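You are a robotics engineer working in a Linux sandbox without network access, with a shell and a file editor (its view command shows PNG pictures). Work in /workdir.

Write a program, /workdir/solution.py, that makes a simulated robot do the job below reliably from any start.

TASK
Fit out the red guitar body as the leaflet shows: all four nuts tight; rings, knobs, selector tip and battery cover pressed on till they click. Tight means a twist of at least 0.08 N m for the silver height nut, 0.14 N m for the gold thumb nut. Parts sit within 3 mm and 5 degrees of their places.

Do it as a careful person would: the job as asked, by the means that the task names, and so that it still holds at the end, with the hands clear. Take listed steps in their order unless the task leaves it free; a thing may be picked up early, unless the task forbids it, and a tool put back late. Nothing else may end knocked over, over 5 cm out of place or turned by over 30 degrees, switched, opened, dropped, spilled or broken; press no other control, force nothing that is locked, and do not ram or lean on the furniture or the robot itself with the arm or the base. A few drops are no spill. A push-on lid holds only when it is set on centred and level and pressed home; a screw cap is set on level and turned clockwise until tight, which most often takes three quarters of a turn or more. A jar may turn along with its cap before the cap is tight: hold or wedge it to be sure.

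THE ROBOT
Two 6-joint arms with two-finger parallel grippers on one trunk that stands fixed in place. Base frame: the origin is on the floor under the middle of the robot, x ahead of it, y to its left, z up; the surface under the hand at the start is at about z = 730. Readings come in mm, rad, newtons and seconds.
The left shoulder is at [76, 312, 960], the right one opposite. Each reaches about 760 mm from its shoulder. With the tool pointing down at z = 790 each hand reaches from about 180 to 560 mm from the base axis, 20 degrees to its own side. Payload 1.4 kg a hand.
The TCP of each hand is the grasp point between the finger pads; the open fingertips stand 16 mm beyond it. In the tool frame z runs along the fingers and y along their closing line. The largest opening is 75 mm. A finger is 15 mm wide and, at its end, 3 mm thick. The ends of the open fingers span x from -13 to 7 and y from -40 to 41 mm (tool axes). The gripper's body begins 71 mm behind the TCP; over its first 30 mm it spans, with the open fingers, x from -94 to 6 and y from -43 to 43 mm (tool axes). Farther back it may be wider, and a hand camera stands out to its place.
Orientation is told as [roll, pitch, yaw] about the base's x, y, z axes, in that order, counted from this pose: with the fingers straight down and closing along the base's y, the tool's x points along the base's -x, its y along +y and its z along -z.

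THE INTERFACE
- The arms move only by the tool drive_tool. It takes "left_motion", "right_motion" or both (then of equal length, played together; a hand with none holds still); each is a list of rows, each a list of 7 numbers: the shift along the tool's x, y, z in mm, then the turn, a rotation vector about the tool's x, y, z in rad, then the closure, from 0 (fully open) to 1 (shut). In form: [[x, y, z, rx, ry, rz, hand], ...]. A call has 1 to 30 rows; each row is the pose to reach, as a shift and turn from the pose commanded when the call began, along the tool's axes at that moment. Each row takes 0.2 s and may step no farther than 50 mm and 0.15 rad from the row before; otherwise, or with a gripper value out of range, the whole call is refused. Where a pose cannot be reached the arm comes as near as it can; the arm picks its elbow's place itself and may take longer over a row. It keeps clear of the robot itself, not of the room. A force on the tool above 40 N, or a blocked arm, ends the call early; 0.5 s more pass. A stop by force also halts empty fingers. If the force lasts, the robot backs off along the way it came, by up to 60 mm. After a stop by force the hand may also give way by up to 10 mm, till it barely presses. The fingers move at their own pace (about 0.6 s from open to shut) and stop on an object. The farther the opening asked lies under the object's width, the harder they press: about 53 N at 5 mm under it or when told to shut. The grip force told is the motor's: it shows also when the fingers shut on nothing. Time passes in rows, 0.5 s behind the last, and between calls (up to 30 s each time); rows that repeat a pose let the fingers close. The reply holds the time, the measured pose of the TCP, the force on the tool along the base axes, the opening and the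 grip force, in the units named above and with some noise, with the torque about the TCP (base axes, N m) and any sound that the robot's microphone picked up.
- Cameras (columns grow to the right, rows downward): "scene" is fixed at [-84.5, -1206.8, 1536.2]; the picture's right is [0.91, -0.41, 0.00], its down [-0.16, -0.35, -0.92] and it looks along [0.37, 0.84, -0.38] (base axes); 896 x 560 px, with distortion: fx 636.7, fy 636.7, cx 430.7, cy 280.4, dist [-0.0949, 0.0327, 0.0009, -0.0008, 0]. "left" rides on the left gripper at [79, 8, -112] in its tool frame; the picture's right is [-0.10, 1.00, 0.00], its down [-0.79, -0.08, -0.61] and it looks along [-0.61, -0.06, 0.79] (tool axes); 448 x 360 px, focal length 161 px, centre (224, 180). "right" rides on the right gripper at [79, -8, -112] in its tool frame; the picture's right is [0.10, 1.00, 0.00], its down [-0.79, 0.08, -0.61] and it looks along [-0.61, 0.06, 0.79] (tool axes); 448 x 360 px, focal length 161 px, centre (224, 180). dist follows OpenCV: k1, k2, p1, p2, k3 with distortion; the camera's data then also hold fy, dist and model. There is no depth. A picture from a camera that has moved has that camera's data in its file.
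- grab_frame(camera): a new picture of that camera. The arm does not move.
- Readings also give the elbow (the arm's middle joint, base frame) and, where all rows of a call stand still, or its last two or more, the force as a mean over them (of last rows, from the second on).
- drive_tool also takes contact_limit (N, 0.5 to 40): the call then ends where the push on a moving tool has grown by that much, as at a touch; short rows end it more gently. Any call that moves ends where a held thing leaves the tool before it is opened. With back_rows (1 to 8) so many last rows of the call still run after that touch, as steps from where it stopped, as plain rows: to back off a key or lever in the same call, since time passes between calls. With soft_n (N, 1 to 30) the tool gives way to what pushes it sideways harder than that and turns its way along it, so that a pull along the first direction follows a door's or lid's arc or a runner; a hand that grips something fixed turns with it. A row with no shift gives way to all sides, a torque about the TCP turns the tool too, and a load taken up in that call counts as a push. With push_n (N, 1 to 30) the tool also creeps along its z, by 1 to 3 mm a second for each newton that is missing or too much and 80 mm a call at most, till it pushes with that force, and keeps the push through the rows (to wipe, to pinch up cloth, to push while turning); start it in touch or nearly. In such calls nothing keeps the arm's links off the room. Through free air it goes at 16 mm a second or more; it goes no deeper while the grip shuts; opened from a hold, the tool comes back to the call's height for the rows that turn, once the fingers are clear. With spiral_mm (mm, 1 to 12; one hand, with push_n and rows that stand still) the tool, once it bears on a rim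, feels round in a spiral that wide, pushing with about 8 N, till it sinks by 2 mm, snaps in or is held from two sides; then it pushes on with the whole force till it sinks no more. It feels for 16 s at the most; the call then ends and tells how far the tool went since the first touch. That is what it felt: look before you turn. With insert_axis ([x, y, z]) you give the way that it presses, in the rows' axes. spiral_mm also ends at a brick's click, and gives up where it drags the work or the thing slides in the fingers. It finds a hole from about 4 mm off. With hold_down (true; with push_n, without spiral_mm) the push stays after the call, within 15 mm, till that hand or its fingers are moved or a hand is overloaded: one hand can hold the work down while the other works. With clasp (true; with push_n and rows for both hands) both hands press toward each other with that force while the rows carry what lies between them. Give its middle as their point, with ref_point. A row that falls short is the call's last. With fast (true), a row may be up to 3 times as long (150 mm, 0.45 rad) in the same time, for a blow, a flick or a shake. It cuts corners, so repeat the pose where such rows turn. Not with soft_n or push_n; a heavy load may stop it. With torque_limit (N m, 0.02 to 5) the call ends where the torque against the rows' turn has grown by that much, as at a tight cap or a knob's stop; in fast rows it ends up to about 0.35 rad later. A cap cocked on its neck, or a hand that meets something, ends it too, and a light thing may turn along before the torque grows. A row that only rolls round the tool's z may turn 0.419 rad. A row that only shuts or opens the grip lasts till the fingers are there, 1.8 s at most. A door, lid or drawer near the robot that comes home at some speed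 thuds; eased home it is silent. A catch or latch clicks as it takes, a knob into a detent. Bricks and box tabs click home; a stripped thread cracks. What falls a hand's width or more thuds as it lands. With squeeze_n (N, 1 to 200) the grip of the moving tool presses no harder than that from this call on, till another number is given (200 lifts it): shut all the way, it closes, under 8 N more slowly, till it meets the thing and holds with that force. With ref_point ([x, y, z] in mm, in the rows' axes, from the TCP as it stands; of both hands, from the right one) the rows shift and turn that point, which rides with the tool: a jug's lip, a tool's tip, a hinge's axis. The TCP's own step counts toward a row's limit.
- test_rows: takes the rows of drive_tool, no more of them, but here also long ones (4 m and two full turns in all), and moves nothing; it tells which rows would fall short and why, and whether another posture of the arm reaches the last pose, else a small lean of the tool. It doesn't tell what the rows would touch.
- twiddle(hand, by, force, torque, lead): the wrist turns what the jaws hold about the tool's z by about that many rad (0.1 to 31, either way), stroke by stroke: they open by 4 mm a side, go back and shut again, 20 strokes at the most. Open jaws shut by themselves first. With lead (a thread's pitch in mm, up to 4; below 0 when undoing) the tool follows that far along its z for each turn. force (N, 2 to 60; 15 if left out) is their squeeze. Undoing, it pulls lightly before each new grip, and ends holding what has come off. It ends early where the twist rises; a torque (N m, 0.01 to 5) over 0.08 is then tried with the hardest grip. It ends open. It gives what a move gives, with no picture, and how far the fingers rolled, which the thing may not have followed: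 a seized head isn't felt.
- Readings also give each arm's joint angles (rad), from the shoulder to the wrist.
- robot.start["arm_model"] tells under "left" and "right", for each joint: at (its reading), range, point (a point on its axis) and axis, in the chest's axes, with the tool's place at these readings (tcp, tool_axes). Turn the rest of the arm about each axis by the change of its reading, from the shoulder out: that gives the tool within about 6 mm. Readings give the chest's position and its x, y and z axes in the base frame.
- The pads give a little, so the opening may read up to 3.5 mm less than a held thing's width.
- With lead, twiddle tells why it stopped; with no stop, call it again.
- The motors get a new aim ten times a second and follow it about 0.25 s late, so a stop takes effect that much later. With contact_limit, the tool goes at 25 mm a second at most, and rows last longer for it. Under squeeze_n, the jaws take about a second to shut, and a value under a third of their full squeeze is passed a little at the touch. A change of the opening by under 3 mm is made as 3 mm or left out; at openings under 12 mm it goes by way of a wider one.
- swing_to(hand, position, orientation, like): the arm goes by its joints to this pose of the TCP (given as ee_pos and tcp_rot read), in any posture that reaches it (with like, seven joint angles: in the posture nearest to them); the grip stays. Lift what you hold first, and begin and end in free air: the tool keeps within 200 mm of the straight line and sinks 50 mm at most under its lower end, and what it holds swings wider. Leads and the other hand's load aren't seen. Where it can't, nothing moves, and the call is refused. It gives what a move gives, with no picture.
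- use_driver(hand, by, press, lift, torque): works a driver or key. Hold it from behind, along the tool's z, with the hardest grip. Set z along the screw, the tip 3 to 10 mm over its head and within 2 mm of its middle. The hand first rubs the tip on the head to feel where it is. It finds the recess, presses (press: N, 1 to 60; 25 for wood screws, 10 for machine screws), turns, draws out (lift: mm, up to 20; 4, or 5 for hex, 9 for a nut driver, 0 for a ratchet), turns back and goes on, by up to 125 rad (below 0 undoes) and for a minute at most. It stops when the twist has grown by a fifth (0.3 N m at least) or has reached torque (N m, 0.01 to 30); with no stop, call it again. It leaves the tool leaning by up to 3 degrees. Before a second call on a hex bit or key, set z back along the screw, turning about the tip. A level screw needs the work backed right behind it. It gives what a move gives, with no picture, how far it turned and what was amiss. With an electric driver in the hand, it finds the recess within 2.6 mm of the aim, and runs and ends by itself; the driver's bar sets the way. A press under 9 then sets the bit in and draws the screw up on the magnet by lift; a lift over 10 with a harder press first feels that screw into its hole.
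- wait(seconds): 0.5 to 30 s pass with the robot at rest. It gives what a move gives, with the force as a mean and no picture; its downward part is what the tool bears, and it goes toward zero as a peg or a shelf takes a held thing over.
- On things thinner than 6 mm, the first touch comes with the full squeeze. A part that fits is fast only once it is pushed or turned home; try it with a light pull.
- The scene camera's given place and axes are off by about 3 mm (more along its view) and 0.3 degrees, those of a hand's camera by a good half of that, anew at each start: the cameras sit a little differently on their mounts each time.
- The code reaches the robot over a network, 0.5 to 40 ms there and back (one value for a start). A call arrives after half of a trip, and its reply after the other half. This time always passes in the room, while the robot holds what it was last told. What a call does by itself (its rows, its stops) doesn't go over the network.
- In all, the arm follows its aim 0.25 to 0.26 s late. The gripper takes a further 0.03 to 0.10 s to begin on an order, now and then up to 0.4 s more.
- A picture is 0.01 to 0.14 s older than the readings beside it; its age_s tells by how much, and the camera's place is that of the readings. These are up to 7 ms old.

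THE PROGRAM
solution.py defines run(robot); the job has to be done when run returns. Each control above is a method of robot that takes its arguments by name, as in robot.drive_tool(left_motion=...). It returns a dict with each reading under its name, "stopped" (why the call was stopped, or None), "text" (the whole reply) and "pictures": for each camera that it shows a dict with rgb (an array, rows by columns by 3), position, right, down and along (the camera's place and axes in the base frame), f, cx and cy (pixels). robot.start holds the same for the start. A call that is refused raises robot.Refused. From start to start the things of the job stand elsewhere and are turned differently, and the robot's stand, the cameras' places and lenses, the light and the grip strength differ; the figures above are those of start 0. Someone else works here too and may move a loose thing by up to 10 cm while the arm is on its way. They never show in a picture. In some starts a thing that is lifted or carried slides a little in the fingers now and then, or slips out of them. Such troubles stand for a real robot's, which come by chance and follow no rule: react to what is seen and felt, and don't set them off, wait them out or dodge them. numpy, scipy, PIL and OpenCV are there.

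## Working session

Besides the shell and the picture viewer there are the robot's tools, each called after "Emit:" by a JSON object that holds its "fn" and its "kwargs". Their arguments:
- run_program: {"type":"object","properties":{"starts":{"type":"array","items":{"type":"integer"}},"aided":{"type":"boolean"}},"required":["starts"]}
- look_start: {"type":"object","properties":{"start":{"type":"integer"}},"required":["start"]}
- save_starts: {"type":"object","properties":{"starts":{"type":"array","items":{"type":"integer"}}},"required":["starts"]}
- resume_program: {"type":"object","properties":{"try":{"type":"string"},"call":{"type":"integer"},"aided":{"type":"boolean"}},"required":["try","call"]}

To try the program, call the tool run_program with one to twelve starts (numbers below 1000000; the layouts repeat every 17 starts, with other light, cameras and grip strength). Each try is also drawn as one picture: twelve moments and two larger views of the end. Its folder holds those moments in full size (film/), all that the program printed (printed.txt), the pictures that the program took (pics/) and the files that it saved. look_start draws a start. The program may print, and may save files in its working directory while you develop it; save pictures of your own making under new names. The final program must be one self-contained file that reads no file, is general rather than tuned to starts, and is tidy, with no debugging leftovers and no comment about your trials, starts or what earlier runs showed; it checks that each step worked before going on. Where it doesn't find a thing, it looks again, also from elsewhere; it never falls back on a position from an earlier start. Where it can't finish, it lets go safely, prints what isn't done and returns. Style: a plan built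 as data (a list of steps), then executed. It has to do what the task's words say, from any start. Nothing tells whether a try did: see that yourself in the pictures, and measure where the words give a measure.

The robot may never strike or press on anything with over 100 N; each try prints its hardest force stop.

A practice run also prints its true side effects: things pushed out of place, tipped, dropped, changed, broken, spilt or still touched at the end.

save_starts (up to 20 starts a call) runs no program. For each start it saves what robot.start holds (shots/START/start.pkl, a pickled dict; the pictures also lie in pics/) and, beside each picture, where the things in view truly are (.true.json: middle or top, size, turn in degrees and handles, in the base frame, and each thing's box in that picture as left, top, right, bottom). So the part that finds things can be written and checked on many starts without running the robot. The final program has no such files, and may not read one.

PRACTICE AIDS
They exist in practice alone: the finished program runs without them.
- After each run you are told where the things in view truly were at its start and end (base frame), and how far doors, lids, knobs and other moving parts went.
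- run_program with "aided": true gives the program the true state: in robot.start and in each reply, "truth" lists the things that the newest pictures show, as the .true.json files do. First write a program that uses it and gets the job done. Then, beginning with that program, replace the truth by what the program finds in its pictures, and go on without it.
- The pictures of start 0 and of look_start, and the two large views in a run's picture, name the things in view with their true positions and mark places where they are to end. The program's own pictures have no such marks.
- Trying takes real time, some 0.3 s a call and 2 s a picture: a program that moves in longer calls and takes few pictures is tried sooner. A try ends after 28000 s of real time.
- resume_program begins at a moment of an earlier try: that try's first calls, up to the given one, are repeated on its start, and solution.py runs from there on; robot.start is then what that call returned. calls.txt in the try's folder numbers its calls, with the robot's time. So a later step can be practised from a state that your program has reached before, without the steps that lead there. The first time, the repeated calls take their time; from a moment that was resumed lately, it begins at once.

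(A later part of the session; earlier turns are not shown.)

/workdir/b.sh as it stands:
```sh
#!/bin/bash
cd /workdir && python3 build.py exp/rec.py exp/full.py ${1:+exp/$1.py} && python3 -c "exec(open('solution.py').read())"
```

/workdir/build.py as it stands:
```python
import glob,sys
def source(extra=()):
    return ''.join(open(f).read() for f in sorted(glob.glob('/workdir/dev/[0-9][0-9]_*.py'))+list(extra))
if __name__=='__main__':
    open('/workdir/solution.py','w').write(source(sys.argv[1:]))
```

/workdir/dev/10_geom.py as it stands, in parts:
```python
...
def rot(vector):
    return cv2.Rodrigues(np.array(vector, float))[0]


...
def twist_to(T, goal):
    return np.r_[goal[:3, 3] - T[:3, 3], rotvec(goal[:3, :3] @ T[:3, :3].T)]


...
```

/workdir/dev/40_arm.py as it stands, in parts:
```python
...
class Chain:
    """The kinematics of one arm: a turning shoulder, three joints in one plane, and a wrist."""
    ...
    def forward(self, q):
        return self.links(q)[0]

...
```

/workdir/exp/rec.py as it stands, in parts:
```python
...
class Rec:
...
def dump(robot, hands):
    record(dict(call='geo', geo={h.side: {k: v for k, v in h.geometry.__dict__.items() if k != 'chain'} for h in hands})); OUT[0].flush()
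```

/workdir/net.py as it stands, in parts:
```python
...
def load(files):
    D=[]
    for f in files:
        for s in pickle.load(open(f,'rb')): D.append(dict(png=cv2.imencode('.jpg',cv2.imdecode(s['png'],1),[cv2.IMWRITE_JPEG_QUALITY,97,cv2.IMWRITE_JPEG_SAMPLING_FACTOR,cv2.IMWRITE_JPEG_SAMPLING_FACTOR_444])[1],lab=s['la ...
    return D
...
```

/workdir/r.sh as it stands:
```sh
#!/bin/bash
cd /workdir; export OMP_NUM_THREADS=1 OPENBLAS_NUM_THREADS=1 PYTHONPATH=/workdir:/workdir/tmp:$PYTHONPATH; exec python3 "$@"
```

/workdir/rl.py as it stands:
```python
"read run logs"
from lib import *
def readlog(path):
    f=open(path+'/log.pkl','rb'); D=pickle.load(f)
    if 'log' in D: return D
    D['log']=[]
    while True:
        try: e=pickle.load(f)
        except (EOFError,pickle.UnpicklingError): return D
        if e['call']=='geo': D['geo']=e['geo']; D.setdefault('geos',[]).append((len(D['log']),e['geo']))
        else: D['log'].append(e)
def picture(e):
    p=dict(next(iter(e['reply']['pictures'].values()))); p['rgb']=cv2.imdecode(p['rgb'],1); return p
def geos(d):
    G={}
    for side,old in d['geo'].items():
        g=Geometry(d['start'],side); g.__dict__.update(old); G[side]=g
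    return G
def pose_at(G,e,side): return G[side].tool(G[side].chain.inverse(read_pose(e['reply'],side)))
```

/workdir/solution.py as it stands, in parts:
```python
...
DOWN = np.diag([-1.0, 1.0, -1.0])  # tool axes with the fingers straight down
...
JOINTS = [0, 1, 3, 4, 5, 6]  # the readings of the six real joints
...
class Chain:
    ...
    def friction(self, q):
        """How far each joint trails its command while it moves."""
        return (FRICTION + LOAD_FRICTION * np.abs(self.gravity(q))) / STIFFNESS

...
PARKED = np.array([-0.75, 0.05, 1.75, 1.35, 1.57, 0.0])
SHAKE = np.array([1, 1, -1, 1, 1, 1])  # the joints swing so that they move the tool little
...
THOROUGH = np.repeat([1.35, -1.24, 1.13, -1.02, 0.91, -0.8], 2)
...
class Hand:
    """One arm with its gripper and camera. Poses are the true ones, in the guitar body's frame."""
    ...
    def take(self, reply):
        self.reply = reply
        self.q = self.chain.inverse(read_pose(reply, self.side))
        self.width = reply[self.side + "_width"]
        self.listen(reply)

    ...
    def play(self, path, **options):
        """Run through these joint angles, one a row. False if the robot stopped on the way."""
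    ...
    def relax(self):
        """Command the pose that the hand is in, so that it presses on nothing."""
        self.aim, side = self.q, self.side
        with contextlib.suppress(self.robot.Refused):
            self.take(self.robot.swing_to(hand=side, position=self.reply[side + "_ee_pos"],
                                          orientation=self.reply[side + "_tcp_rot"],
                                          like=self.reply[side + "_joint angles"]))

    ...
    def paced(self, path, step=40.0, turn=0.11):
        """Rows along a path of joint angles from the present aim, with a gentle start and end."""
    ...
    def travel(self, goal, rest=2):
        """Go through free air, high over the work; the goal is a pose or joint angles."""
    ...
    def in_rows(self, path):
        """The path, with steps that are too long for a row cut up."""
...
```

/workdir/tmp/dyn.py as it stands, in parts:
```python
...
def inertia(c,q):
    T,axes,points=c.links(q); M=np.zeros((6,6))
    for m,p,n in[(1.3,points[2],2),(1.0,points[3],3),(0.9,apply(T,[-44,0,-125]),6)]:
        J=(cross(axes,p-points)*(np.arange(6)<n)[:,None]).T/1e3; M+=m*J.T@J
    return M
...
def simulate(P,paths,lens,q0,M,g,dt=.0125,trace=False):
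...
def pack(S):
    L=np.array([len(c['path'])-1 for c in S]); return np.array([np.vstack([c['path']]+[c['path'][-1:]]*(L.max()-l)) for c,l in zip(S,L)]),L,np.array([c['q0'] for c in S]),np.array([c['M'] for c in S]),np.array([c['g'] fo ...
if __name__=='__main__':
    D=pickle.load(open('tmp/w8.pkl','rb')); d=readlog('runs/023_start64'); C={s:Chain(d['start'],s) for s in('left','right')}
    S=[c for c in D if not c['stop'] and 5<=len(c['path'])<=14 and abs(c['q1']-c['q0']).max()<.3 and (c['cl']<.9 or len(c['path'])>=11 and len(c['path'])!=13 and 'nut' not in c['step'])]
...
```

```bash
cd /workdir && cp tmp/w8.pkl tmp/w8_023.pkl && sed 's/tmp\/w8.pkl/tmp\/w25.pkl/' tmp/w8.py > tmp/w25.py && ./r.sh tmp/w25.py 025_start92 025_start94 && cat > tmp/x10.py <<'E'
from dyn import *
np.set_printoptions(precision=1,suppress=True,linewidth=200)
P=pickle.load(open('tmp/dyn.pkl','rb')); D=pickle.load(open('tmp/w25.pkl','rb')); d=readlog('runs/025_start92'); C={s:Chain(d['start'],s) for s in('left','right')}
for run in('025_start92','025_start94'):
    S=[c for c in D if c['run']==run and not c['stop'] and 14<=len(c['path'])<=20 and abs(c['path'][-1]-c['path'][-2]).max()>.005]
    for c in S: c['M']=inertia(C[c['s']],c['q1'])
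    out=simulate(P,*pack(S)); q1=np.array([c['q1'] for c in S]); end=np.array([c['path'][-1] for c in S])
    a,b=(q1-end)*1e3,(out-end)*1e3
    print(run,len(S),'actual sd',a.std(0),'model sd',b.std(0),'resid',(a-b).std(0),'corr',[np.corrcoef(a[:,j],b[:,j])[0,1].round(2) for j in range(6)])
    print(np.corrcoef(a.T))
    t=np.array([c['t'] for c in D if c['run']==run]); 
    for c,x,y in list(zip(S,a,b))[:22]:
        i=[k for k,e in enumerate(D) if e is c][0]
        print(c['n'],len(c['path'])-1,'dt %.2f'%(c['t']-D[i-1]['t']),x,y,c['q1'])
E
./r.sh tmp/x10.py
```

```text
678
025_start92 85 actual sd [1.7 6.  9.4 5.5 2.8 2.7] model sd [0.9 2.5 2.5 1.2 1.3 1.6] resid [1.5 6.1 9.3 5.2 2.4 2.2] corr [np.float64(0.45), np.float64(0.16), np.float64(0.17), np.float64(0.32), np.float64(0.5), np.float64(0.57)]
[[ 1.   0.1 -0.2 -0.1  0.6  0.5]
 [ 0.1  1.  -0.8  0.4  0.2  0.2]
 [-0.2 -0.8  1.  -0.7 -0.2 -0.2]
 [-0.1  0.4 -0.7  1.  -0.1  0.2]
 [ 0.6  0.2 -0.2 -0.1  1.   0.3]
 [ 0.5  0.2 -0.2  0.2  0.3  1. ]]
46 17 dt 5.00 [  7.1  18.5 -11.5 -13.3  11.8   9.1] [  5.7  20.7 -12.4  -7.6   2.7  10.5] [-0.7  0.1  1.7  1.3  1.6  0. ]
90 18 dt 5.10 [  3.2   4.8  -3.8  -7.5   9.8 -10.8] [  5.7  20.6 -12.6  -7.2  11.4 -10.5] [-0.7  0.1  1.7  1.3  1.6 -0. ]
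103 18 dt 6.70 [ 0.4 11.7 -4.  -0.5  0.7  0.7] [-0.1  4.   4.4 -0.1 -0.1  0. ] [0.2 1.2 0.9 0.4 1.6 0.1]
104 13 dt 3.20 [ 1.4 -0.5  9.6 -5.9  1.2  2.9] [0.1 6.9 3.2 1.3 0.4 0.4] [0.2 1.2 0.9 0.3 1.6 0.1]
106 16 dt 3.80 [ 0.1 10.9  0.5  1.7 -1.   1.3] [-0.1  3.9  4.6 -0.2 -0.1  0. ] [0.2 1.2 0.9 0.4 1.6 0.1]
107 16 dt 3.70 [ 0.8  6.3 -0.7  3.1  1.   0.9] [-0.1  4.   4.5 -0.1 -0.1  0. ] [0.2 1.2 0.9 0.4 1.6 0.1]
108 14 dt 3.40 [ 0.   0.5  8.4 -1.   0.9  0.1] [0.1 6.9 4.  1.2 0.4 0.4] [0.2 1.2 0.9 0.3 1.6 0.1]
115 14 dt 4.30 [ -0.    8.1 -11.1  10.4   5.8   0.5] [-0.   5.1  3.4  0.3  0.   0. ] [ 0.3  1.   1.   0.6  1.1 -0.6]
117 14 dt 3.70 [  2.1  13.5 -18.2   9.7   3.2   2.8] [-0.   4.7  4.5  0.1  0.   0. ] [ 0.3  1.   1.   0.6  1.1 -0.6]
118 14 dt 3.30 [ -3.3  24.1 -15.1  15.3   2.4  -2. ] [-0.   4.8  4.   0.2  0.   0. ] [ 0.3  1.   1.   0.6  1.1 -0.6]
119 14 dt 3.30 [ 2.  15.7 -5.2  2.6  4.3  2.8] [-0.   4.7  4.2  0.1  0.   0. ] [ 0.3  1.   1.   0.6  1.1 -0.6]
120 14 dt 3.40 [-1.6 -1.3  6.1  3.4  0.7  0.7] [-0.   4.7  4.1  0.2  0.   0. ] [ 0.3  1.   1.   0.6  1.1 -0.6]
125 14 dt 3.60 [-3.   7.6 10.3 -2.4  3.   0.2] [-0.   4.6  4.5  0.1  0.   0. ] [ 0.3  1.   1.   0.6  1.1 -0.6]
126 14 dt 3.40 [ 0.7  3.7 14.6 -3.4 -1.1 -0.3] [-0.   4.5  4.4  0.1  0.   0. ] [ 0.3  1.   1.   0.6  1.1 -0.6]
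127 14 dt 3.30 [ 0.5 -0.1 12.8 -3.   2.8 -2.6] [-0.   4.6  4.5  0.1  0.   0. ] [ 0.3  1.   1.   0.6  1.1 -0.6]
128 14 dt 3.40 [ 1.4 -2.5 19.7 -3.1  3.8  3.6] [-0.   4.6  4.4  0.1  0.   0. ] [ 0.3  1.   1.   0.6  1.1 -0.6]
139 17 dt 4.80 [-0.7  2.9  4.  -1.2 -2.3 -1.6] [-0.   4.9  4.   0.2 -0.1  0. ] [0.5 1.1 1.  0.6 2.  0.7]
140 14 dt 3.30 [ 0.7 -6.9 25.5 -8.9 -4.2 -2.8] [-0.   4.5  4.1  0.1 -0.1  0. ] [0.5 1.  1.  0.6 2.  0.7]
141 14 dt 3.40 [ 1.5  6.3 -9.5  4.3 -0.4  3.6] [-0.   4.7  4.5  0.1 -0.1  0. ] [0.5 1.1 0.9 0.6 2.  0.7]
142 14 dt 3.30 [-0.4  8.9 -5.3  4.4 -1.3  3. ] [-0.   4.8  3.7  0.2 -0.1  0. ] [0.5 1.1 1.  0.6 2.  0.7]
145 16 dt 3.70 [ 1.2 -2.2 17.4 -9.9 -2.   0.7] [-0.   4.6  4.2  0.1 -0.1  0. ] [0.5 1.  1.  0.6 2.  0.7]
148 15 dt 3.60 [-1.3 13.5 -8.4 -3.6 -3.5 -3.9] [-0.   4.7  4.7  0.1 -0.1  0. ] [0.5 1.1 1.  0.6 2.  0.6]
025_start94 36 actual sd [1.6 3.3 5.1 4.6 2.4 2.3] model sd [1.3 3.8 3.6 1.8 1.7 0.9] resid [1.7 2.8 4.2 3.8 4.  2.3] corr [np.float64(0.32), np.float64(0.71), np.float64(0.59), np.float64(0.62), np.float64(-0.88), np.float64(0.2)]
[[ 1.   0.4 -0.3 -0.3  0.3  0.6]
 [ 0.4  1.  -0.6 -0.4  0.6  0.3]
 [-0.3 -0.6  1.  -0.2 -0.5 -0.4]
 [-0.3 -0.4 -0.2  1.  -0.5 -0.4]
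 [ 0.3  0.6 -0.5 -0.5  1.   0.6]
 [ 0.6  0.3 -0.4 -0.4  0.6  1. ]]
46 16 dt 4.90 [  6.4  14.6 -11.   -9.9   9.8   7.4] [  5.7  20.3 -12.   -8.1  -5.5   4.9] [-0.7  0.1  1.7  1.3  1.6  0. ]
90 18 dt 5.20 [  0.   12.5  -8.2 -12.6   9.8   6. ] [  5.7  20.8 -12.5  -7.3  -8.6  -2.6] [-0.8  0.1  1.7  1.3  1.6  0. ]
97 16 dt 5.80 [ 0.2  1.6  2.4 -1.5 -1.7  2.3] [ 0.   2.5  2.4 -0.   0.   0. ] [ 0.6  0.4  2.2  0.5  1.6 -0.5]
98 14 dt 3.30 [-1.3  0.6 -2.2 10.1  0.7 -0.1] [0.1 3.6 2.  0.8 0.6 0.4] [ 0.6  0.5  2.2  0.5  1.6 -0.5]
105 15 dt 4.50 [ 1.1  5.3  9.9 -5.8  0.2  1.3] [-0.   4.5  4.2  0.   0.   0. ] [0.3 1.1 0.9 1.2 1.6 1.1]
107 14 dt 3.50 [-1.7  5.4  7.6 -1.3  1.2  0.9] [-0.   4.6  3.6 -0.   0.   0. ] [0.3 1.  0.9 1.2 1.6 1.1]
108 14 dt 3.40 [-1.3  0.8 15.1 -7.8  1.4 -0.8] [-0.   4.3  4.   0.   0.   0. ] [0.3 1.  0.9 1.2 1.6 1.1]
119 15 dt 4.40 [-1.   5.9  5.8 -2.9 -1.5 -3.4] [-0.   4.4  3.1 -0.   0.   0. ] [0.3 0.9 1.1 1.1 1.7 1.6]
130 14 dt 3.40 [ 0.8  5.5  3.   0.2  0.3 -0.3] [-0.   4.3  3.6 -0.1  0.   0. ] [0.3 0.9 1.1 1.1 1.7 1.6]
141 14 dt 3.40 [ 1.1  1.8  7.6 -2.7  0.6  1.6] [-0.   4.2  3.8 -0.   0.   0. ] [0.3 0.9 1.1 1.1 1.7 1.6]
153 14 dt 3.40 [0.9 3.9 0.6 2.1 0.2 1.1] [-0.   4.3  3.6 -0.1  0.   0. ] [0.3 0.9 1.1 1.1 1.7 1.6]
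164 14 dt 3.40 [ 0.7  4.6  0.7  2.3 -0.9 -0.7] [-0.   4.3  3.6 -0.1  0.   0. ] [0.3 0.9 1.1 1.1 1.7 1.6]
175 14 dt 3.40 [ 1.7 -0.2  8.  -3.3  0.6  2.2] [-0.   4.3  3.6 -0.   0.   0. ] [0.3 0.9 1.1 1.1 1.7 1.6]
187 14 dt 3.40 [-0.5  4.7  3.8 -3.3 -0.9  0.1] [-0.   4.3  3.9 -0.   0.   0. ] [0.3 0.9 1.1 1.1 1.7 1.6]
198 14 dt 3.30 [ 2.9 -1.1  6.9 -2.4  0.6  3.7] [-0.   4.3  3.6 -0.   0.   0. ] [0.3 0.9 1.1 1.1 1.7 1.6]
209 14 dt 3.40 [ 1.1  1.7 -0.5  4.6  0.9  1.7] [-0.   4.3  3.5 -0.1  0.   0. ] [0.3 0.9 1.1 1.1 1.7 1.6]
221 14 dt 3.40 [ 1.8  2.8  7.9 -5.6 -0.6  1.9] [-0.   4.3  3.6 -0.   0.   0. ] [0.3 0.9 1.1 1.1 1.7 1.6]
232 14 dt 3.30 [ 1.8  9.3 -1.4  0.7 -1.3  0.1] [-0.   4.3  3.8 -0.   0.   0. ] [0.3 1.  1.1 1.1 1.7 1.6]
243 14 dt 3.30 [ 2.4  6.2 -1.   1.1  0.3 -2.8] [-0.   4.3  3.6 -0.   0.   0. ] [0.3 0.9 1.1 1.1 1.7 1.6]
256 14 dt 3.50 [ 1.8  5.8 -5.5  4.9  0.6  3. ] [-0.   4.3  3.5 -0.   0.   0. ] [0.3 0.9 1.1 1.1 1.7 1.6]
272 17 dt 6.00 [-1.2  2.1  0.8  1.5 -0.7 -0.6] [-0.   3.6  3.1  0.   0.   0. ] [ 0.2  0.8  1.6  0.8  1.6 -0.8]
273 14 dt 3.30 [-2.6 -0.5  0.3 11.3  1.4 -1.1] [0.2 5.1 3.  0.8 0.3 0.6] [ 0.2  0.8  1.6  0.7  1.6 -0.8]
```

```bash
cd /workdir && cat > tmp/x11.py <<'E'
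from dyn import *
np.set_printoptions(precision=1,suppress=True,linewidth=200)
D=pickle.load(open('tmp/w25.pkl','rb')); d=readlog('runs/025_start92'); C={s:Chain(d['start'],s) for s in('left','right')}
for run in('025_start92','025_start94'):
    S=[c for c in D if c['run']==run and not c['stop'] and 13<=len(c['path'])<=20 and abs(c['path'][-1]-c['path'][-2]).max()>.005 and c['n']>95]
    E=[]
    for c in S:
        ch=C[c['s']]; e=twist_to(ch.forward(c['path'][-1]),ch.forward(c['q1'])); az=-ch.mirror*c['q1'][0]; R=rot(-az*Z); e=np.r_[R@e[:3],R@e[3:]*1e3]
        sh=twist_to(ch.forward(c['path'][-1]),ch.forward(c['path'][-2])); sh=np.r_[R@sh[:3],R@sh[3:]*1e3]
        th=len(c['path'])>12 and abs(c['path'][-13]-c['path'][-12]).max()<1e-4
        if th: E.append(e)
        if len(E)<34 and th: print(c['n'],len(c['path'])-1,e,'last shake',sh)
    E=np.array(E); print(run,len(E),'mean',E.mean(0),'sd',E.std(0)); E-=E.mean(0); print('auto',(E[1:]*E[:-1]).mean(0)/E.var(0)); print(np.corrcoef(E.T))
E
./r.sh tmp/x11.py
```

```text
115 14 [-0.2  0.9 -2.   4.7  7.6  3.5] last shake [  2.6   1.3  12.   -5.3 -30.   -9.7]
117 14 [ 0.9 -0.8 -2.5  1.3  6.3  1.8] last shake [  2.7   1.3  12.1  -5.3 -30.1  -9.6]
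118 14 [ -2.2   2.4 -10.    3.   23.4   3. ] last shake [  2.7   1.3  12.1  -5.4 -30.1  -9.7]
119 14 [-1.2 -0.6 -7.5  2.3 14.3  2.5] last shake [  2.6   1.3  12.1  -5.1 -30.1  -9.7]
120 14 [-2.1  1.  -1.7  0.2  8.5  2.5] last shake [  2.6   1.3  12.1  -5.3 -30.1  -9.7]
125 14 [-3.   2.2 -7.7  2.5 15.6  4.7] last shake [  2.7   1.3  12.1  -5.5 -30.   -9.6]
126 14 [-3.6 -0.5 -6.7 -0.7 14.8 -1.5] last shake [  2.7   1.3  12.2  -5.4 -30.   -9.6]
127 14 [-2.6  0.3 -4.1  3.7  8.6 -1. ] last shake [  2.7   1.3  12.2  -5.4 -30.   -9.6]
128 14 [-4.3 -0.4 -5.1  1.5 15.6  3.4] last shake [  2.7   1.3  12.2  -5.4 -30.   -9.6]
139 17 [-1.3  0.1 -3.  -1.2  6.4 -1.7] last shake [  2.5   1.3  11.3  -5.7 -21.5  -9.6]
140 14 [-4.  -1.  -4.  -2.4 10.8 -5. ] last shake [  2.6   1.3  11.2  -5.7 -21.5  -9.6]
141 14 [ 0.9 -1.1 -0.8 -2.  -0.4  1.1] last shake [  2.6   1.3  11.2  -5.7 -21.5  -9.6]
142 14 [-0.7 -0.1 -3.7 -2.5  6.8  2.1] last shake [  2.6   1.3  11.2  -5.8 -21.5  -9.5]
145 16 [-2.2 -1.1 -3.8 -2.   5.  -1.7] last shake [  2.6   1.3  11.2  -5.7 -21.5  -9.6]
148 15 [ 1.1  0.3 -4.6 -1.2  3.  -3.5] last shake [  2.6   1.3  11.2  -5.8 -21.5  -9.5]
149 14 [ 0.5  0.9 -2.3 -2.3  4.7 -0.4] last shake [  2.5   1.3  11.2  -5.8 -21.4  -9.5]
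161 15 [-0.3 -0.9 -1.7 -1.5  6.8  0.8] last shake [  2.2   1.5  11.1  -1.7 -22.4 -10.2]
164 15 [-2.9 -0.5 -1.9 -3.1  4.5  2.4] last shake [  2.2   1.5  11.1  -1.6 -22.4 -10.2]
165 14 [-1.  -1.6 -3.7 -0.7  7.9 -1.1] last shake [  2.2   1.5  11.1  -1.6 -22.4 -10.2]
173 14 [-1.1 -0.5 -4.8 -2.5  6.6  0.2] last shake [  2.2   1.5  11.1  -1.6 -22.4 -10.2]
182 14 [-0.5  0.3 -1.9 -0.6  6.8 -0.5] last shake [  2.2   1.5  11.1  -1.7 -22.4 -10.2]
192 14 [-1.6 -0.6 -3.7 -1.8  7.9  1.6] last shake [  2.2   1.5  11.1  -1.6 -22.4 -10.2]
201 14 [-1.9  1.2 -1.1 -1.4  3.2  0.3] last shake [  2.2   1.5  11.1  -1.7 -22.4 -10.2]
202 14 [-2.7  0.1 -2.9 -0.5  9.5  1.1] last shake [  2.2   1.5  11.1  -1.7 -22.4 -10.2]
210 14 [-1.1 -0.6 -1.5  1.3  2.2 -0.1] last shake [  2.2   1.5  11.1  -1.6 -22.5 -10.2]
220 14 [-2.   0.6 -5.6 -0.6 10.9 -2.8] last shake [  2.2   1.5  11.1  -1.7 -22.4 -10.2]
221 14 [-2.2  0.8 -4.8 -0.6  6.1  1.1] last shake [  2.2   1.5  11.1  -1.7 -22.4 -10.2]
230 14 [ 0.5 -0.4  1.8 -0.8 -0.4 -1.7] last shake [  2.2   1.5  11.1  -1.7 -22.4 -10.2]
231 14 [-4.4  0.7 -3.8 -0.9  8.6 -1. ] last shake [  2.2   1.5  11.1  -1.8 -22.4 -10.2]
232 14 [-2.6  0.3 -1.7 -2.2  4.7 -0.3] last shake [  2.2   1.5  11.1  -1.7 -22.4 -10.2]
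240 14 [-3.6  0.5 -5.9 -1.  12.2 -2.3] last shake [  2.2   1.5  11.1  -1.7 -22.4 -10.2]
241 14 [-3.5 -0.4 -6.4 -1.3 16.4 -0.2] last shake [  2.2   1.5  11.1  -1.6 -22.4 -10.2]
252 14 [-4.2 -0.2 -7.3  0.1 13.9  1.5] last shake [  2.2   1.5  11.1  -1.5 -22.5 -10.2]
025_start92 76 mean [-1.6 -0.1 -3.8 -0.6  8.5  0.1] sd [1.5 0.8 2.2 1.6 4.5 2. ]
auto [ 0.2 -0.   0.2  0.2  0.2  0. ]
[[ 1.  -0.2  0.5 -0.2 -0.6  0.1]
 [-0.2  1.  -0.2  0.3  0.2  0.2]
 [ 0.5 -0.2  1.  -0.2 -0.9  0. ]
 [-0.2  0.3 -0.2  1.   0.3  0.2]
 [-0.6  0.2 -0.9  0.3  1.   0. ]
 [ 0.1  0.2  0.   0.2  0.   1. ]]
97 16 [-1.  -0.4 -0.8 -1.7  2.5  2.1] last shake [  2.2  -0.    2.7 -10.5 -19.8  -5.3]
105 15 [-1.9 -0.5 -4.8  0.2  9.4  0.2] last shake [  2.4   0.9   9.2 -10.4 -23.9  -5.3]
107 14 [-2.4  1.  -4.3  1.2 11.7  2.6] last shake [  2.3   0.9   9.3 -10.3 -23.5  -5.5]
108 14 [-2.3  0.8 -4.1  1.4  8.1  0.5] last shake [  2.3   0.9   9.3 -10.2 -23.5  -5.5]
119 15 [-2.   0.2 -4.1 -1.5  9.3 -2.3] last shake [  2.1   0.5   8.8 -11.1 -22.   -5.2]
130 14 [-1.8 -0.3 -3.2  0.3  8.7 -1.1] last shake [  2.1   0.5   8.8 -11.1 -22.   -5.2]
141 14 [-1.9 -0.4 -2.7  0.6  6.5  0.5] last shake [  2.2   0.5   8.8 -11.1 -22.   -5.2]
153 14 [-1.2 -0.4 -1.9  0.2  6.4  0.2] last shake [  2.2   0.5   8.8 -11.1 -22.   -5.2]
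164 14 [-1.5 -0.5 -2.3 -0.9  7.8 -1.4] last shake [  2.2   0.5   8.8 -11.1 -22.   -5.2]
175 14 [-1.5 -0.7 -1.9  0.7  4.3  0.4] last shake [  2.2   0.5   8.8 -11.1 -22.   -5.2]
187 14 [-1.   0.1 -3.  -0.9  5.1  0.6] last shake [  2.2   0.5   8.8 -11.1 -22.   -5.2]
198 14 [-1.3 -1.3 -1.2  0.6  3.   0.8] last shake [  2.2   0.5   8.8 -11.1 -22.   -5.2]
209 14 [-1.2 -0.4 -0.7  0.9  5.7  0.5] last shake [  2.2   0.5   8.8 -11.1 -22.   -5.2]
221 14 [-1.4 -1.  -3.2 -0.6  4.8  0.1] last shake [  2.3   0.5   8.8 -11.1 -22.   -5.2]
232 14 [-1.2 -1.1 -3.9 -1.3  8.7 -1.6] last shake [  2.2   0.5   8.8 -11.1 -22.   -5.2]
243 14 [-1.1 -1.1 -2.6  0.2  6.7 -5.1] last shake [  2.2   0.5   8.8 -11.1 -22.   -5.2]
256 14 [-0.3 -0.8 -1.3  0.7  4.8  1.1] last shake [  2.2   0.5   8.8 -11.1 -22.   -5.2]
272 17 [-1.1  0.4 -0.9 -0.7  4.4  0.6] last shake [  2.8   0.5   5.6 -10.4 -22.2  -5.3]
281 16 [-1.1 -0.4 -2.3 -1.6  7.5  1.2] last shake [  1.9   0.6   6.  -10.4 -21.9  -5.3]
283 14 [-2.4 -0.5 -2.  -1.   8.4 -1.7] last shake [  2.    0.6   6.1 -10.4 -22.   -5.3]
284 14 [-2.5 -0.8 -2.5 -1.1  9.4 -0.9] last shake [  2.    0.6   6.1 -10.4 -22.   -5.3]
285 14 [-1.5 -0.8 -2.2 -1.9  7.8 -3. ] last shake [  2.    0.6   6.1 -10.4 -22.   -5.4]
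296 16 [-1.3 -0.8 -2.4  1.4  4.5  0.9] last shake [  1.6   0.3   6.7 -10.3 -21.5  -5.3]
307 14 [-0.7 -1.  -1.3  1.7  4.7  1.2] last shake [  1.6   0.3   6.7 -10.3 -21.5  -5.3]
318 14 [-2.4 -0.1 -1.9  1.5  5.9 -1.9] last shake [  1.6   0.3   6.7 -10.4 -21.5  -5.3]
330 14 [-1.1 -0.6 -2.4  0.7  6.6 -3.3] last shake [  1.6   0.3   6.7 -10.4 -21.5  -5.3]
341 14 [-2.6 -0.3 -2.1  0.3  9.1 -2.6] last shake [  1.6   0.3   6.7 -10.4 -21.5  -5.3]
352 14 [-0.4 -1.  -1.5  0.2  6.6  1.1] last shake [  1.6   0.3   6.7 -10.3 -21.5  -5.3]
364 14 [-1.2  0.2 -1.6  0.9  5.4  0.9] last shake [  1.6   0.3   6.7 -10.4 -21.5  -5.3]
375 14 [-1.4 -0.6 -2.6  1.   6.5  0.7] last shake [  1.6   0.3   6.7 -10.4 -21.6  -5.3]
386 14 [-0.8 -0.6 -1.3 -0.7  4.5  1.9] last shake [  1.6   0.3   6.7 -10.4 -21.6  -5.3]
398 14 [-0.8 -0.8 -0.8 -0.   4.1  1.8] last shake [  1.6   0.3   6.7 -10.4 -21.6  -5.3]
025_start94 32 mean [-1.4 -0.5 -2.3  0.   6.5 -0.2] sd [0.6 0.5 1.1 1.  2.1 1.8]
auto [0.2 0.3 0.4 0.2 0.3 0.2]
[[ 1.  -0.4  0.5 -0.  -0.7  0.3]
 [-0.4  1.  -0.3  0.1  0.4  0.2]
 [ 0.5 -0.3  1.   0.  -0.7  0.2]
 [-0.   0.1  0.   1.  -0.1  0.2]
 [-0.7  0.4 -0.7 -0.1  1.  -0.4]
 [ 0.3  0.2  0.2  0.2 -0.4  1. ]]
```

```bash
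cd /workdir && cat exp/rec.py; cat > exp/noise.py <<'E'
def run(robot):
    robot = Rec(robot); out = {}
    hands = [Hand(robot, s) for s in ('left', 'right')]
    for h in sorted(hands, key=lambda h: h.q[0]): h.travel(PARKED, 0)
    h = hands[1]
    q0 = np.array([0.3, 0.75, 1.0, 0.75, 1.57, 0.3])
    h.play(h.paced([q0]) + [q0] * 2); h.relax()
    F = h.chain.friction(q0); out['q0'] = q0; out['F'] = F
    def rec(name):
        out.setdefault(name, []).append(np.r_[h.q - q0, h.reply['t'], h.reply['right_ft_force'], h.reply['right_wrist_torque'], np.array(h.reply['right_joint angles'])[JOINTS] - q0])
    def shake(name, shares, n=8, sign=SHAKE):
        for i in range(n):
            h.play(h.in_rows([q0 + s * sign * F for s in shares])); rec(name)
    h.play(h.in_rows([q0 + 3 * F * SHAKE, q0 + 3 * F * SHAKE, q0, q0])); rec('creep')
    for i in range(8): h.play([q0]); rec('creep')
    for i in range(8):
        h.play(h.in_rows([q0 + 2.5 * F * SHAKE] * 3)); rec('oneway+')
        h.play(h.in_rows([q0 + 2.5 * F * SHAKE * s for s in (0.66, 0.33, 0, 0)])); rec('oneway')
    shake('thorough', [*THOROUGH, 0])
    shake('thorough hold', [*THOROUGH, 0, 0, 0, 0, 0])
    shake('long', [*np.repeat(np.linspace(1.35, 0.3, 10) * (-1.) ** np.arange(10), 2), 0])
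    shake('single', [*(np.linspace(2.2, 0.9, 12) * (-1.) ** np.arange(12)), 0])
    shake('same sign', [*THOROUGH, 0], sign=np.ones(6))
    T = h.chain.forward(q0); pos = T[:3, 3].tolist(); rpy = Rotation.from_matrix(T[:3, :3] @ DOWN.T).as_euler('xyz').tolist()
    for i in range(6):
        h.play(h.in_rows([q0 + 2.5 * F * SHAKE] * 3))
        h.take(robot.swing_to(hand='right', position=pos, orientation=rpy, like=h.reply['right_joint angles'])); h.aim = q0; rec('swing')
    import pickle; pickle.dump(out, open('out.pkl', 'wb'))
E
./b.sh noise; tail -5 solution.py | cut -c1-100
```

```text
import pickle, time, traceback, collections
LOG = collections.deque(maxlen=40); SEEN = {}; OUT = []
np.set_printoptions(suppress=True, precision=1, linewidth=200)
class TimeUp(BaseException): pass
def record(entry):
    if not OUT: OUT.append(open('log.pkl', 'wb'))
    LOG.append(entry); pickle.dump(entry, OUT[0])
class Rec:
    "records every call"
    def __init__(s, robot):
        s.r, s.start, s.Refused, s.n, s.truth, s.t = robot, robot.start, robot.Refused, 0, robot.start.get('truth'), 0
        record(dict(call='start', start=robot.start))
    def __getattr__(s, name):
        def call(**kw):
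            if time.time() - T0 > CAP: raise TimeUp
            rep = getattr(s.r, name)(**kw); s.n += 1; s.t = rep.get('t', s.t)
            if rep.get('truth'): s.truth = rep['truth']
            keep = dict(rep)
            if name == 'grab_frame':
                for t in rep.get('truth') or []: SEEN[(t['name'], tuple(np.round(np.array(t['centre']) / 8)))] = t
            else: keep.pop('truth', None)
            if keep.get('pictures'): keep['pictures'] = {c: {**p, 'rgb': cv2.imencode('.png', np.ascontiguousarray(p['rgb']), [cv2.IMWRITE_PNG_COMPRESSION, 1])[1]} for c, p in keep['pictures'].items()}
            record(dict(n=s.n, call=name, args=kw, reply=keep))
            return rep
        return call
def note(**kw):
    if kw.get('tag') == 'text':
        if 'heard' in kw['text']: say('    ' + kw['text'][kw['text'].index('heard'):][:60])
    else: record(dict(call='note', **kw))
def dump(robot, hands):
    record(dict(call='geo', geo={h.side: {k: v for k, v in h.geometry.__dict__.items() if k != 'chain'} for h in hands})); OUT[0].flush()
    T = h.chain.forward(q0); pos = T[:3, 3].tolist(); rpy = Rotation.from_matrix(T[:3, :3] @ DOWN.T)
    for i in range(6):
        h.play(h.in_rows([q0 + 2.5 * F * SHAKE] * 3))
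        h.take(robot.swing_to(hand='right', position=pos, orientation=rpy, like=h.reply['right_joint
    import pickle; pickle.dump(out, open('out.pkl', 'wb'))
```

```bash
cd /workdir && ./r.sh -c "
from rl import *
d=readlog('runs/025_start92'); c=Chain(d['start'],'right'); q=np.array([0.3,0.75,1.0,0.75,1.57,0.3]); print(c.forward(q).round(2)); print(c.points)"
```

```text
[[  -0.82   -0.06    0.57  592.96]
 [   0.06    0.98    0.18 -121.52]
 [  -0.57    0.18   -0.8   950.89]
 [   0.      0.      0.      1.  ]]
[[  60.1  -300.1   919.2 ]
 [  80.12 -300.1   960.1 ]
 [  80.15 -300.1  1224.13]
 [  20.27 -300.1  1469.09]
 [  20.27 -300.1  1543.08]
 [  20.27 -300.1  1543.08]]
```

Emit:
{"fn": "run_program", "kwargs": {"starts": [92,94,75], "aided": true}}

```text
start 92: the program ran to its end; ended at 207 s after 81 calls; force stops 0; side effects: none; picture: runs/026_start92/film.png
truly, at the start (base frame, mm): black guitar pickup middle [554.0, 408.0, 755.0], turned -172.0 degrees; silver guitar pickup middle [462.0, 446.0, 749.0], turned 90.0 degrees; silver guitar bridge middle [411.0, 151.0, 747.0], turned 175.0 degrees; gold tailpiece middle [371.0, 245.0, 736.0], turned 0.0 degrees; silver control plate middle [483.0, -437.0, 754.0], turned 42.0 degrees; pickup selector middle [584.0, -324.0, 763.0], turned -161.0 degrees; blue preamp battery middle [421.0, -239.0, 750.0], turned 176.0 degrees; cream pickup ring middle [630.0, 412.0, 746.0], turned -159.0 degrees; cream pickup ring middle [701.0, 289.0, 747.0], turned 75.0 degrees; gold thumb nut middle [588.0, 220.0, 748.0], turned -108.0 degrees; silver height nut middle [420.0, 304.0, 746.0], turned -147.0 degrees; gold thumb nut middle [366.0, 337.0, 740.0], turned -81.0 degrees; black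 control knob middle [722.0, -256.0, 740.0], turned -104.0 degrees; black control knob middle [534.0, -345.0, 750.0], turned 89.0 degrees; orange selector tip middle [406.0, -184.0, 748.0], turned 63.0 degrees; black battery cover middle [445.0, -327.0, 751.0], turned -178.0 degrees
truly, at the end (base frame, mm): black guitar pickup middle [554.0, 408.0, 755.0], turned -172.0 degrees; silver guitar pickup middle [462.0, 446.0, 749.0], turned 90.0 degrees; silver guitar bridge middle [411.0, 151.0, 747.0], turned 175.0 degrees; gold tailpiece middle [371.0, 245.0, 736.0], turned 0.0 degrees; silver control plate middle [483.0, -437.0, 754.0], turned 42.0 degrees; pickup selector middle [584.0, -324.0, 763.0], turned -161.0 degrees; blue preamp battery middle [421.0, -239.0, 750.0], turned 176.0 degrees; cream pickup ring middle [630.0, 412.0, 746.0], turned -159.0 degrees; cream pickup ring middle [701.0, 289.0, 747.0], turned 75.0 degrees; silver height nut middle [677.0, 202.0, 746.0], turned 154.0 degrees; gold thumb nut middle [588.0, 220.0, 748.0], turned -108.0 degrees; silver height nut middle [420.0, 304.0, 746.0], turned -147.0 degrees; gold thumb nut middle [366.0, 337.0, 740.0], turned -81.0 degrees; black control knob middle [722.0, -256.0, 740.0], turned -104.0 degrees; black control knob middle [534.0, -345.0, 750.0], turned 89.0 degrees; orange selector tip middle [406.0, -184.0, 748.0], turned 63.0 degrees

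start 94: the program ran to its end; ended at 207 s after 81 calls; force stops 0; side effects: none; picture: runs/026_start94/film.png
truly, at the start (base frame, mm): black guitar pickup middle [436.0, 425.0, 755.0], turned -90.0 degrees; silver guitar pickup middle [439.0, 356.0, 755.0], turned -123.0 degrees; silver guitar bridge middle [505.0, 451.0, 747.0], turned -16.0 degrees; gold tailpiece middle [295.0, 455.0, 748.0], turned 21.0 degrees; silver control plate middle [615.0, -261.0, 754.0], turned 120.0 degrees; pickup selector middle [579.0, -341.0, 763.0], turned 171.0 degrees; blue preamp battery middle [455.0, -304.0, 750.0], turned 83.0 degrees; cream pickup ring middle [629.0, 475.0, 742.0], turned -103.0 degrees; cream pickup ring middle [604.0, 371.0, 747.0], turned -128.0 degrees; silver height nut middle [282.0, 169.0, 746.0], turned -36.0 degrees; gold thumb nut middle [263.0, 77.0, 740.0], turned -82.0 degrees; silver height nut middle [435.0, 273.0, 746.0], turned -15.0 degrees; gold thumb nut middle [623.0, 240.0, 736.0], turned 94.0 degrees; black control knob middle [337.0, -161.0, 750.0], turned 9.0 degrees; black control knob middle [492.0, -206.0, 750.0], turned 88.0 degrees; orange selector tip middle [455.0, -225.0, 748.0], turned 124.0 degrees
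truly, at the end (base frame, mm): black guitar pickup middle [436.0, 425.0, 755.0], turned -90.0 degrees; silver guitar pickup middle [439.0, 356.0, 755.0], turned -123.0 degrees; silver guitar bridge middle [505.0, 451.0, 747.0], turned -16.0 degrees; gold tailpiece middle [295.0, 455.0, 748.0], turned 21.0 degrees; silver control plate middle [615.0, -261.0, 754.0], turned 120.0 degrees; pickup selector middle [579.0, -341.0, 763.0], turned 171.0 degrees; blue preamp battery middle [455.0, -304.0, 750.0], turned 83.0 degrees; cream pickup ring middle [629.0, 475.0, 742.0], turned -103.0 degrees; cream pickup ring middle [604.0, 371.0, 747.0], turned -128.0 degrees; silver height nut middle [282.0, 169.0, 746.0], turned -36.0 degrees; gold thumb nut middle [263.0, 77.0, 740.0], turned -82.0 degrees; silver height nut middle [435.0, 273.0, 746.0], turned -15.0 degrees; gold thumb nut middle [623.0, 240.0, 736.0], turned 94.0 degrees; black control knob middle [337.0, -161.0, 750.0], turned 9.0 degrees; black control knob middle [492.0, -206.0, 750.0], turned 88.0 degrees; orange selector tip middle [455.0, -225.0, 748.0], turned 124.0 degrees

start 75: the program ran to its end; ended at 206 s after 81 calls; force stops 0; side effects: none; picture: runs/026_start75/film.png
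truly, at the start (base frame, mm): black guitar pickup middle [554.0, 408.0, 755.0], turned -173.0 degrees; silver guitar pickup middle [462.0, 446.0, 749.0], turned 90.0 degrees; silver guitar bridge middle [411.0, 151.0, 747.0], turned 175.0 degrees; gold tailpiece middle [371.0, 245.0, 736.0], turned 0.0 degrees; silver control plate middle [483.0, -438.0, 754.0], turned 42.0 degrees; pickup selector middle [584.0, -324.0, 763.0], turned -161.0 degrees; blue preamp battery middle [421.0, -239.0, 750.0], turned 176.0 degrees; cream pickup ring middle [630.0, 412.0, 746.0], turned -159.0 degrees; cream pickup ring middle [701.0, 289.0, 747.0], turned 75.0 degrees; gold thumb nut middle [588.0, 220.0, 748.0], turned -108.0 degrees; silver height nut middle [420.0, 304.0, 746.0], turned -147.0 degrees; gold thumb nut middle [366.0, 337.0, 740.0], turned -81.0 degrees; black control knob middle [722.0, -257.0, 740.0], turned -104.0 degrees; black control knob middle [534.0, -345.0, 750.0], turned 89.0 degrees; orange selector tip middle [406.0, -184.0, 748.0], turned 63.0 degrees; black battery cover middle [445.0, -327.0, 751.0], turned -179.0 degrees
truly, at the end (base frame, mm): black guitar pickup middle [554.0, 408.0, 755.0], turned -173.0 degrees; silver guitar pickup middle [462.0, 446.0, 749.0], turned 90.0 degrees; silver guitar bridge middle [411.0, 151.0, 747.0], turned 175.0 degrees; gold tailpiece middle [371.0, 245.0, 736.0], turned 0.0 degrees; silver control plate middle [483.0, -438.0, 754.0], turned 42.0 degrees; pickup selector middle [584.0, -324.0, 763.0], turned -161.0 degrees; blue preamp battery middle [421.0, -239.0, 750.0], turned 176.0 degrees; cream pickup ring middle [630.0, 412.0, 746.0], turned -159.0 degrees; cream pickup ring middle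 [701.0, 289.0, 747.0], turned 75.0 degrees; silver height nut middle [677.0, 202.0, 746.0], turned 153.0 degrees; gold thumb nut middle [588.0, 220.0, 748.0], turned -108.0 degrees; silver height nut middle [420.0, 304.0, 746.0], turned -147.0 degrees; gold thumb nut middle [366.0, 337.0, 740.0], turned -81.0 degrees; black control knob middle [722.0, -257.0, 740.0], turned -104.0 degrees; black control knob middle [534.0, -345.0, 750.0], turned 89.0 degrees; orange selector tip middle [406.0, -184.0, 748.0], turned 63.0 degrees
```

```bash
cd /workdir && cat > tmp/x12.py <<'E'
import pickle,numpy as np,sys
np.set_printoptions(precision=1,suppress=True,linewidth=200)
for s in (92,94,75):
    o=pickle.load(open(f'runs/026_start{s}/out.pkl','rb')); print(s,'F',o['F']*1e3)
    for k,v in o.items():
        if k in('q0','F'): continue
        v=np.array(v)
        print('%-14s mean %s sd %s'%(k,v[:,:6].mean(0)*1e3,v[:,:6].std(0)*1e3))
        if s==92 and k in('creep','oneway','thorough','swing'):
            for r in v: print('      ',r[:6]*1e3,r[7:10],r[13:]*1e3)
E
./r.sh tmp/x12.py
```

```text
92 F [ 6.4 30.3 15.9 15.7 13.  13. ]
creep          mean [  5.5  29.1 -14.4  16.5   7.2   8.5] sd [0.5 1.5 1.7 1.9 1.2 0.4]
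       [  6.7  33.3 -19.2  21.8  10.5   9.5] [9.7 4.6 2.4] [  7.  32. -17.  21.  10.   9.]
       [  5.7  28.9 -14.   15.8   7.    8.7] [9.6 3.2 2.4] [  5.  30. -17.  18.   6.   9.]
       [  5.7  28.9 -14.   15.8   7.    8.7] [10.   3.9  1.8] [  5.  30. -17.  18.   6.   9.]
       [  5.5  28.7 -13.7  15.7   6.9   8.6] [9.9 2.7 1.3] [  5.  30. -16.  18.   6.   9.]
       [  5.3  28.6 -13.8  16.    6.8   8.4] [9.1 3.6 2. ] [  5.  30. -16.  18.   6.   9.]
       [  5.3  28.6 -13.8  16.    6.8   8.4] [10.7  3.3  1.2] [  5.  30. -16.  18.   6.   9.]
       [  5.2  28.4 -13.5  15.8   6.6   8.2] [9.9 4.4 1.8] [  5.  30. -16.  18.   6.   9.]
       [  5.2  28.4 -13.5  15.8   6.6   8.2] [10.   3.4  2. ] [  5.  28. -16.  18.   6.   9.]
       [  5.   28.3 -13.7  16.1   6.5   8.1] [8.5 3.8 2. ] [  4.  28. -16.  18.   6.   9.]
oneway+        mean [ 11.5  52.1 -23.6  26.5  24.3  24. ] sd [ 2.3  8.  11.4  7.5  1.4  2.1]
oneway         mean [  4.8  31.8 -13.8  19.2  10.    9.8] sd [1.6 3.7 9.2 4.7 2.9 2.6]
       [  4.1  31.1 -10.9  18.9   5.4   7.4] [7.  2.9 0.7] [ 4. 30. -9. 16.  6.  7.]
       [  6.1  39.5 -34.7  28.1  13.6  13.4] [9.9 4.1 2.7] [  5.  39. -33.  27.  15.  14.]
       [  3.7  28.8 -12.7  16.1   9.4   5.4] [8.7 3.9 0.9] [  4.  30. -14.  16.   8.   5.]
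       [ 3.4 27.7 -7.7 19.7  7.5  7.6] [7.  3.1 0.8] [ 4. 27. -5. 18.  8.  7.]
       [ 3.4 29.3 -4.8 14.   9.6 11.5] [9.8 4.2 1.4] [ 4. 30. -9. 18.  8. 11.]
       [ 3.6 30.5 -7.4 15.7  9.6 10.1] [10.   4.3  1.3] [ 4. 32. -9. 18.  8. 11.]
       [  7.8  31.4 -10.5  15.9  15.1  12.1] [11.2  3.   2.1] [ 7. 32. -9. 14. 15. 11.]
       [  6.5  36.1 -22.   25.5   9.8  11.1] [ 4.7  1.2 -0.7] [  7.  37. -23.  27.  11.  11.]
thorough       mean [-0.8 -4.  21.7 -7.5 -0.1 -1.9] sd [1.3 4.4 8.2 4.5 2.1 1.9]
       [-0.1 -7.  25.8 -8.6 -1.2 -2.5] [ 1.6  0.8 -0.6] [ 0. -6. 26. -8. -1. -3.]
       [  1.1 -10.9  28.5 -10.2   2.1   0.3] [2.6 0.3 2. ] [  0. -12.  30. -10.   3.   0.]
       [ 0.5 -2.1  9.3 -4.1  1.6 -0.2] [-8.2 -2.2 -2.1] [ 0. -1.  7. -1.  1.  0.]
       [-1.8 -5.2 22.9 -3.7 -3.3 -3. ] [ 3.1  0.3 -0.9] [-2. -5. 23. -5. -3. -5.]
       [-0.2 -5.3 22.7 -9.7  3.5  0.8] [0.7 0.9 0.2] [ 0. -5. 21. -8.  4.  0.]
       [-2.3  5.5  7.4  0.8 -1.5 -3.6] [5.2 2.5 2.9] [-3.  4.  9. -1. -3. -5.]
       [ -1.1  -4.2  25.5 -10.4  -1.   -4.8] [ 0.6  0.2 -2. ] [ -2.  -5.  25. -10.  -3.  -5.]
       [ -2.6  -2.9  31.7 -14.2  -0.8  -2. ] [-4.1 -1.9 -2.6] [ -3.  -3.  31. -13.  -1.  -3.]
thorough hold  mean [-1.1  2.5  7.8 -1.2 -0.4 -1.6] sd [2.  4.4 6.5 3.  3.3 2.4]
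long           mean [-0.1  2.2  7.3 -1.1  1.1 -0.4] sd [1.2 4.  6.  3.4 1.6 1.4]
single         mean [-0.5 -0.7 10.8 -2.6  0.6 -0.9] sd [ 2.   4.4 12.7  4.4  1.3  1.7]
same sign      mean [-1.   2.4  1.3 -1.3 -0.2 -2.2] sd [ 2.3  6.3 13.4  5.1  1.5  1.7]
swing          mean [  5.1  38.4 -15.1  19.6  10.5  12.7] sd [1.2 3.2 5.8 5.5 2.  1.5]
       [ 4.9 39.9 -9.2 17.  11.6 11.2] [7.1 2.9 0.8] [ 5. 39. -5. 14. 11. 11.]
       [  3.8  39.9 -20.7  24.2   6.2  13.1] [10.5  3.8  2. ] [  4.  39. -19.  23.   6.  12.]
       [  3.2  35.5 -13.8  17.1  10.5  11.4] [10.2  4.1  1.7] [  4.  35. -16.  18.  11.  11.]
       [ 6.1 33.  -6.8 10.1 10.8 13.4] [6.5 2.5 0.1] [  5.  35. -10.  13.  11.  14.]
       [  6.3  42.9 -22.8  25.8  12.   15.4] [11.3  3.9  2. ] [  5.  44. -23.  27.  11.  14.]
       [  6.1  39.4 -17.4  23.6  11.9  11.7] [7.8 3.9 1.2] [  5.  39. -16.  23.  11.  12.]
94 F [ 6.4 30.3 15.9 15.7 13.  13. ]
creep          mean [ 6.3 22.5 -8.4 14.8 13.5 12. ] sd [0.2 0.2 0.1 0.2 0.3 0.4]
oneway+        mean [ 11.8  50.4 -17.   21.8  20.7  23.4] sd [0.8 4.2 4.3 5.5 3.2 2. ]
oneway         mean [ 5.4 26.7 -6.3 10.8 11.1  8. ] sd [0.9 1.6 2.2 3.3 2.2 1.5]
thorough       mean [-0.2  1.6  9.2 -2.3  0.4 -2.5] sd [0.5 2.6 2.8 1.8 1.6 0.8]
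thorough hold  mean [-0.3  2.   6.8 -1.8  1.  -1.5] sd [0.7 3.7 5.2 4.1 1.5 1.3]
long           mean [-0.   3.5  3.9 -0.6  1.1 -0.5] sd [0.4 2.9 4.5 3.5 1.9 1. ]
single         mean [ 0.2 -0.8 10.7 -3.5  0.5 -0.1] sd [0.5 2.6 4.3 3.1 1.3 0.8]
same sign      mean [-0.9  2.9  6.4 -1.5  0.1 -2. ] sd [0.6 1.5 4.4 3.  1.8 1.7]
swing          mean [  6.2  36.8 -11.9  17.3  13.   11. ] sd [0.5 2.6 2.2 2.7 1.7 1.1]
75 F [ 6.4 30.3 15.9 15.7 13.  13. ]
creep          mean [  4.5  28.2 -14.4  20.3   8.5   8.5] sd [0.3 1.1 1.8 1.6 0.4 0.8]
oneway+        mean [ 10.9  53.3 -22.3  23.3  25.2  23.6] sd [0.9 4.8 7.3 5.2 2.3 1. ]
oneway         mean [  4.8  30.5 -11.2  15.8   8.5   7.6] sd [0.7 3.  5.1 3.7 2.4 0.9]
thorough       mean [-0.7  2.   6.8 -1.2 -0.7 -2.6] sd [0.3 2.3 2.8 1.1 1.3 1.1]
thorough hold  mean [ 0.1  1.6  7.7 -0.8  0.8 -1.4] sd [0.6 3.  5.5 2.5 1.8 1.8]
long           mean [ 0.5  2.2  6.4  0.5  1.3 -0.9] sd [0.4 2.3 3.1 2.5 1.4 0.9]
single         mean [-0.  -0.9  9.8 -2.8  1.5 -0.7] sd [0.7 2.8 4.4 2.3 0.7 0.8]
same sign      mean [-0.3  3.1  6.9 -1.3  0.4 -1. ] sd [0.6 2.8 4.3 3.2 2.  1.8]
swing          mean [  5.5  37.7 -13.7  21.   13.7  15. ] sd [0.3 2.2 4.2 3.3 1.1 0.6]
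```

```bash
cd /workdir && cat > exp/noise.py <<'E'
def run(robot):
    robot = Rec(robot); out = {}
    hands = [Hand(robot, s) for s in ('left', 'right')]
    for h in sorted(hands, key=lambda h: h.q[0]): h.travel(PARKED, 0)
    h = hands[1]
    q0 = np.array([0.3, 0.75, 1.0, 0.75, 1.57, 0.3])
    h.play(h.paced([q0]) + [q0] * 2); h.relax()
    F = h.chain.friction(q0); out['q0'] = q0; out['F'] = F
    def rec(name):
        out.setdefault(name, []).append(np.r_[h.q - h.aim, h.reply['t'], h.q - q0, np.array(h.reply['right_joint angles'])[JOINTS] - h.aim])
    for size in (0.0002, 0.0006, 0.002, 0.005, 0.012):
        h.play(h.in_rows([q0 + 2.5 * F * SHAKE] * 3))
        h.play(h.in_rows([q0 + 2.5 * F * SHAKE * s for s in (0.66, 0.33, 0, 0)])); rec(size)
        for i in range(1, 11): h.play([q0 - i * size * SHAKE] * 2); rec(size)
    h.play(h.in_rows([q0 + 2.5 * F * SHAKE] * 3))
    h.play(h.in_rows([q0 + 2.5 * F * SHAKE * s for s in (0.66, 0.33, 0, 0)])); rec('zero')
    for i in range(6): h.play([q0] * 12); rec('zero')
    import pickle; pickle.dump(out, open('out.pkl', 'wb'))
E
./b.sh noise
```

```text
(no output)
```

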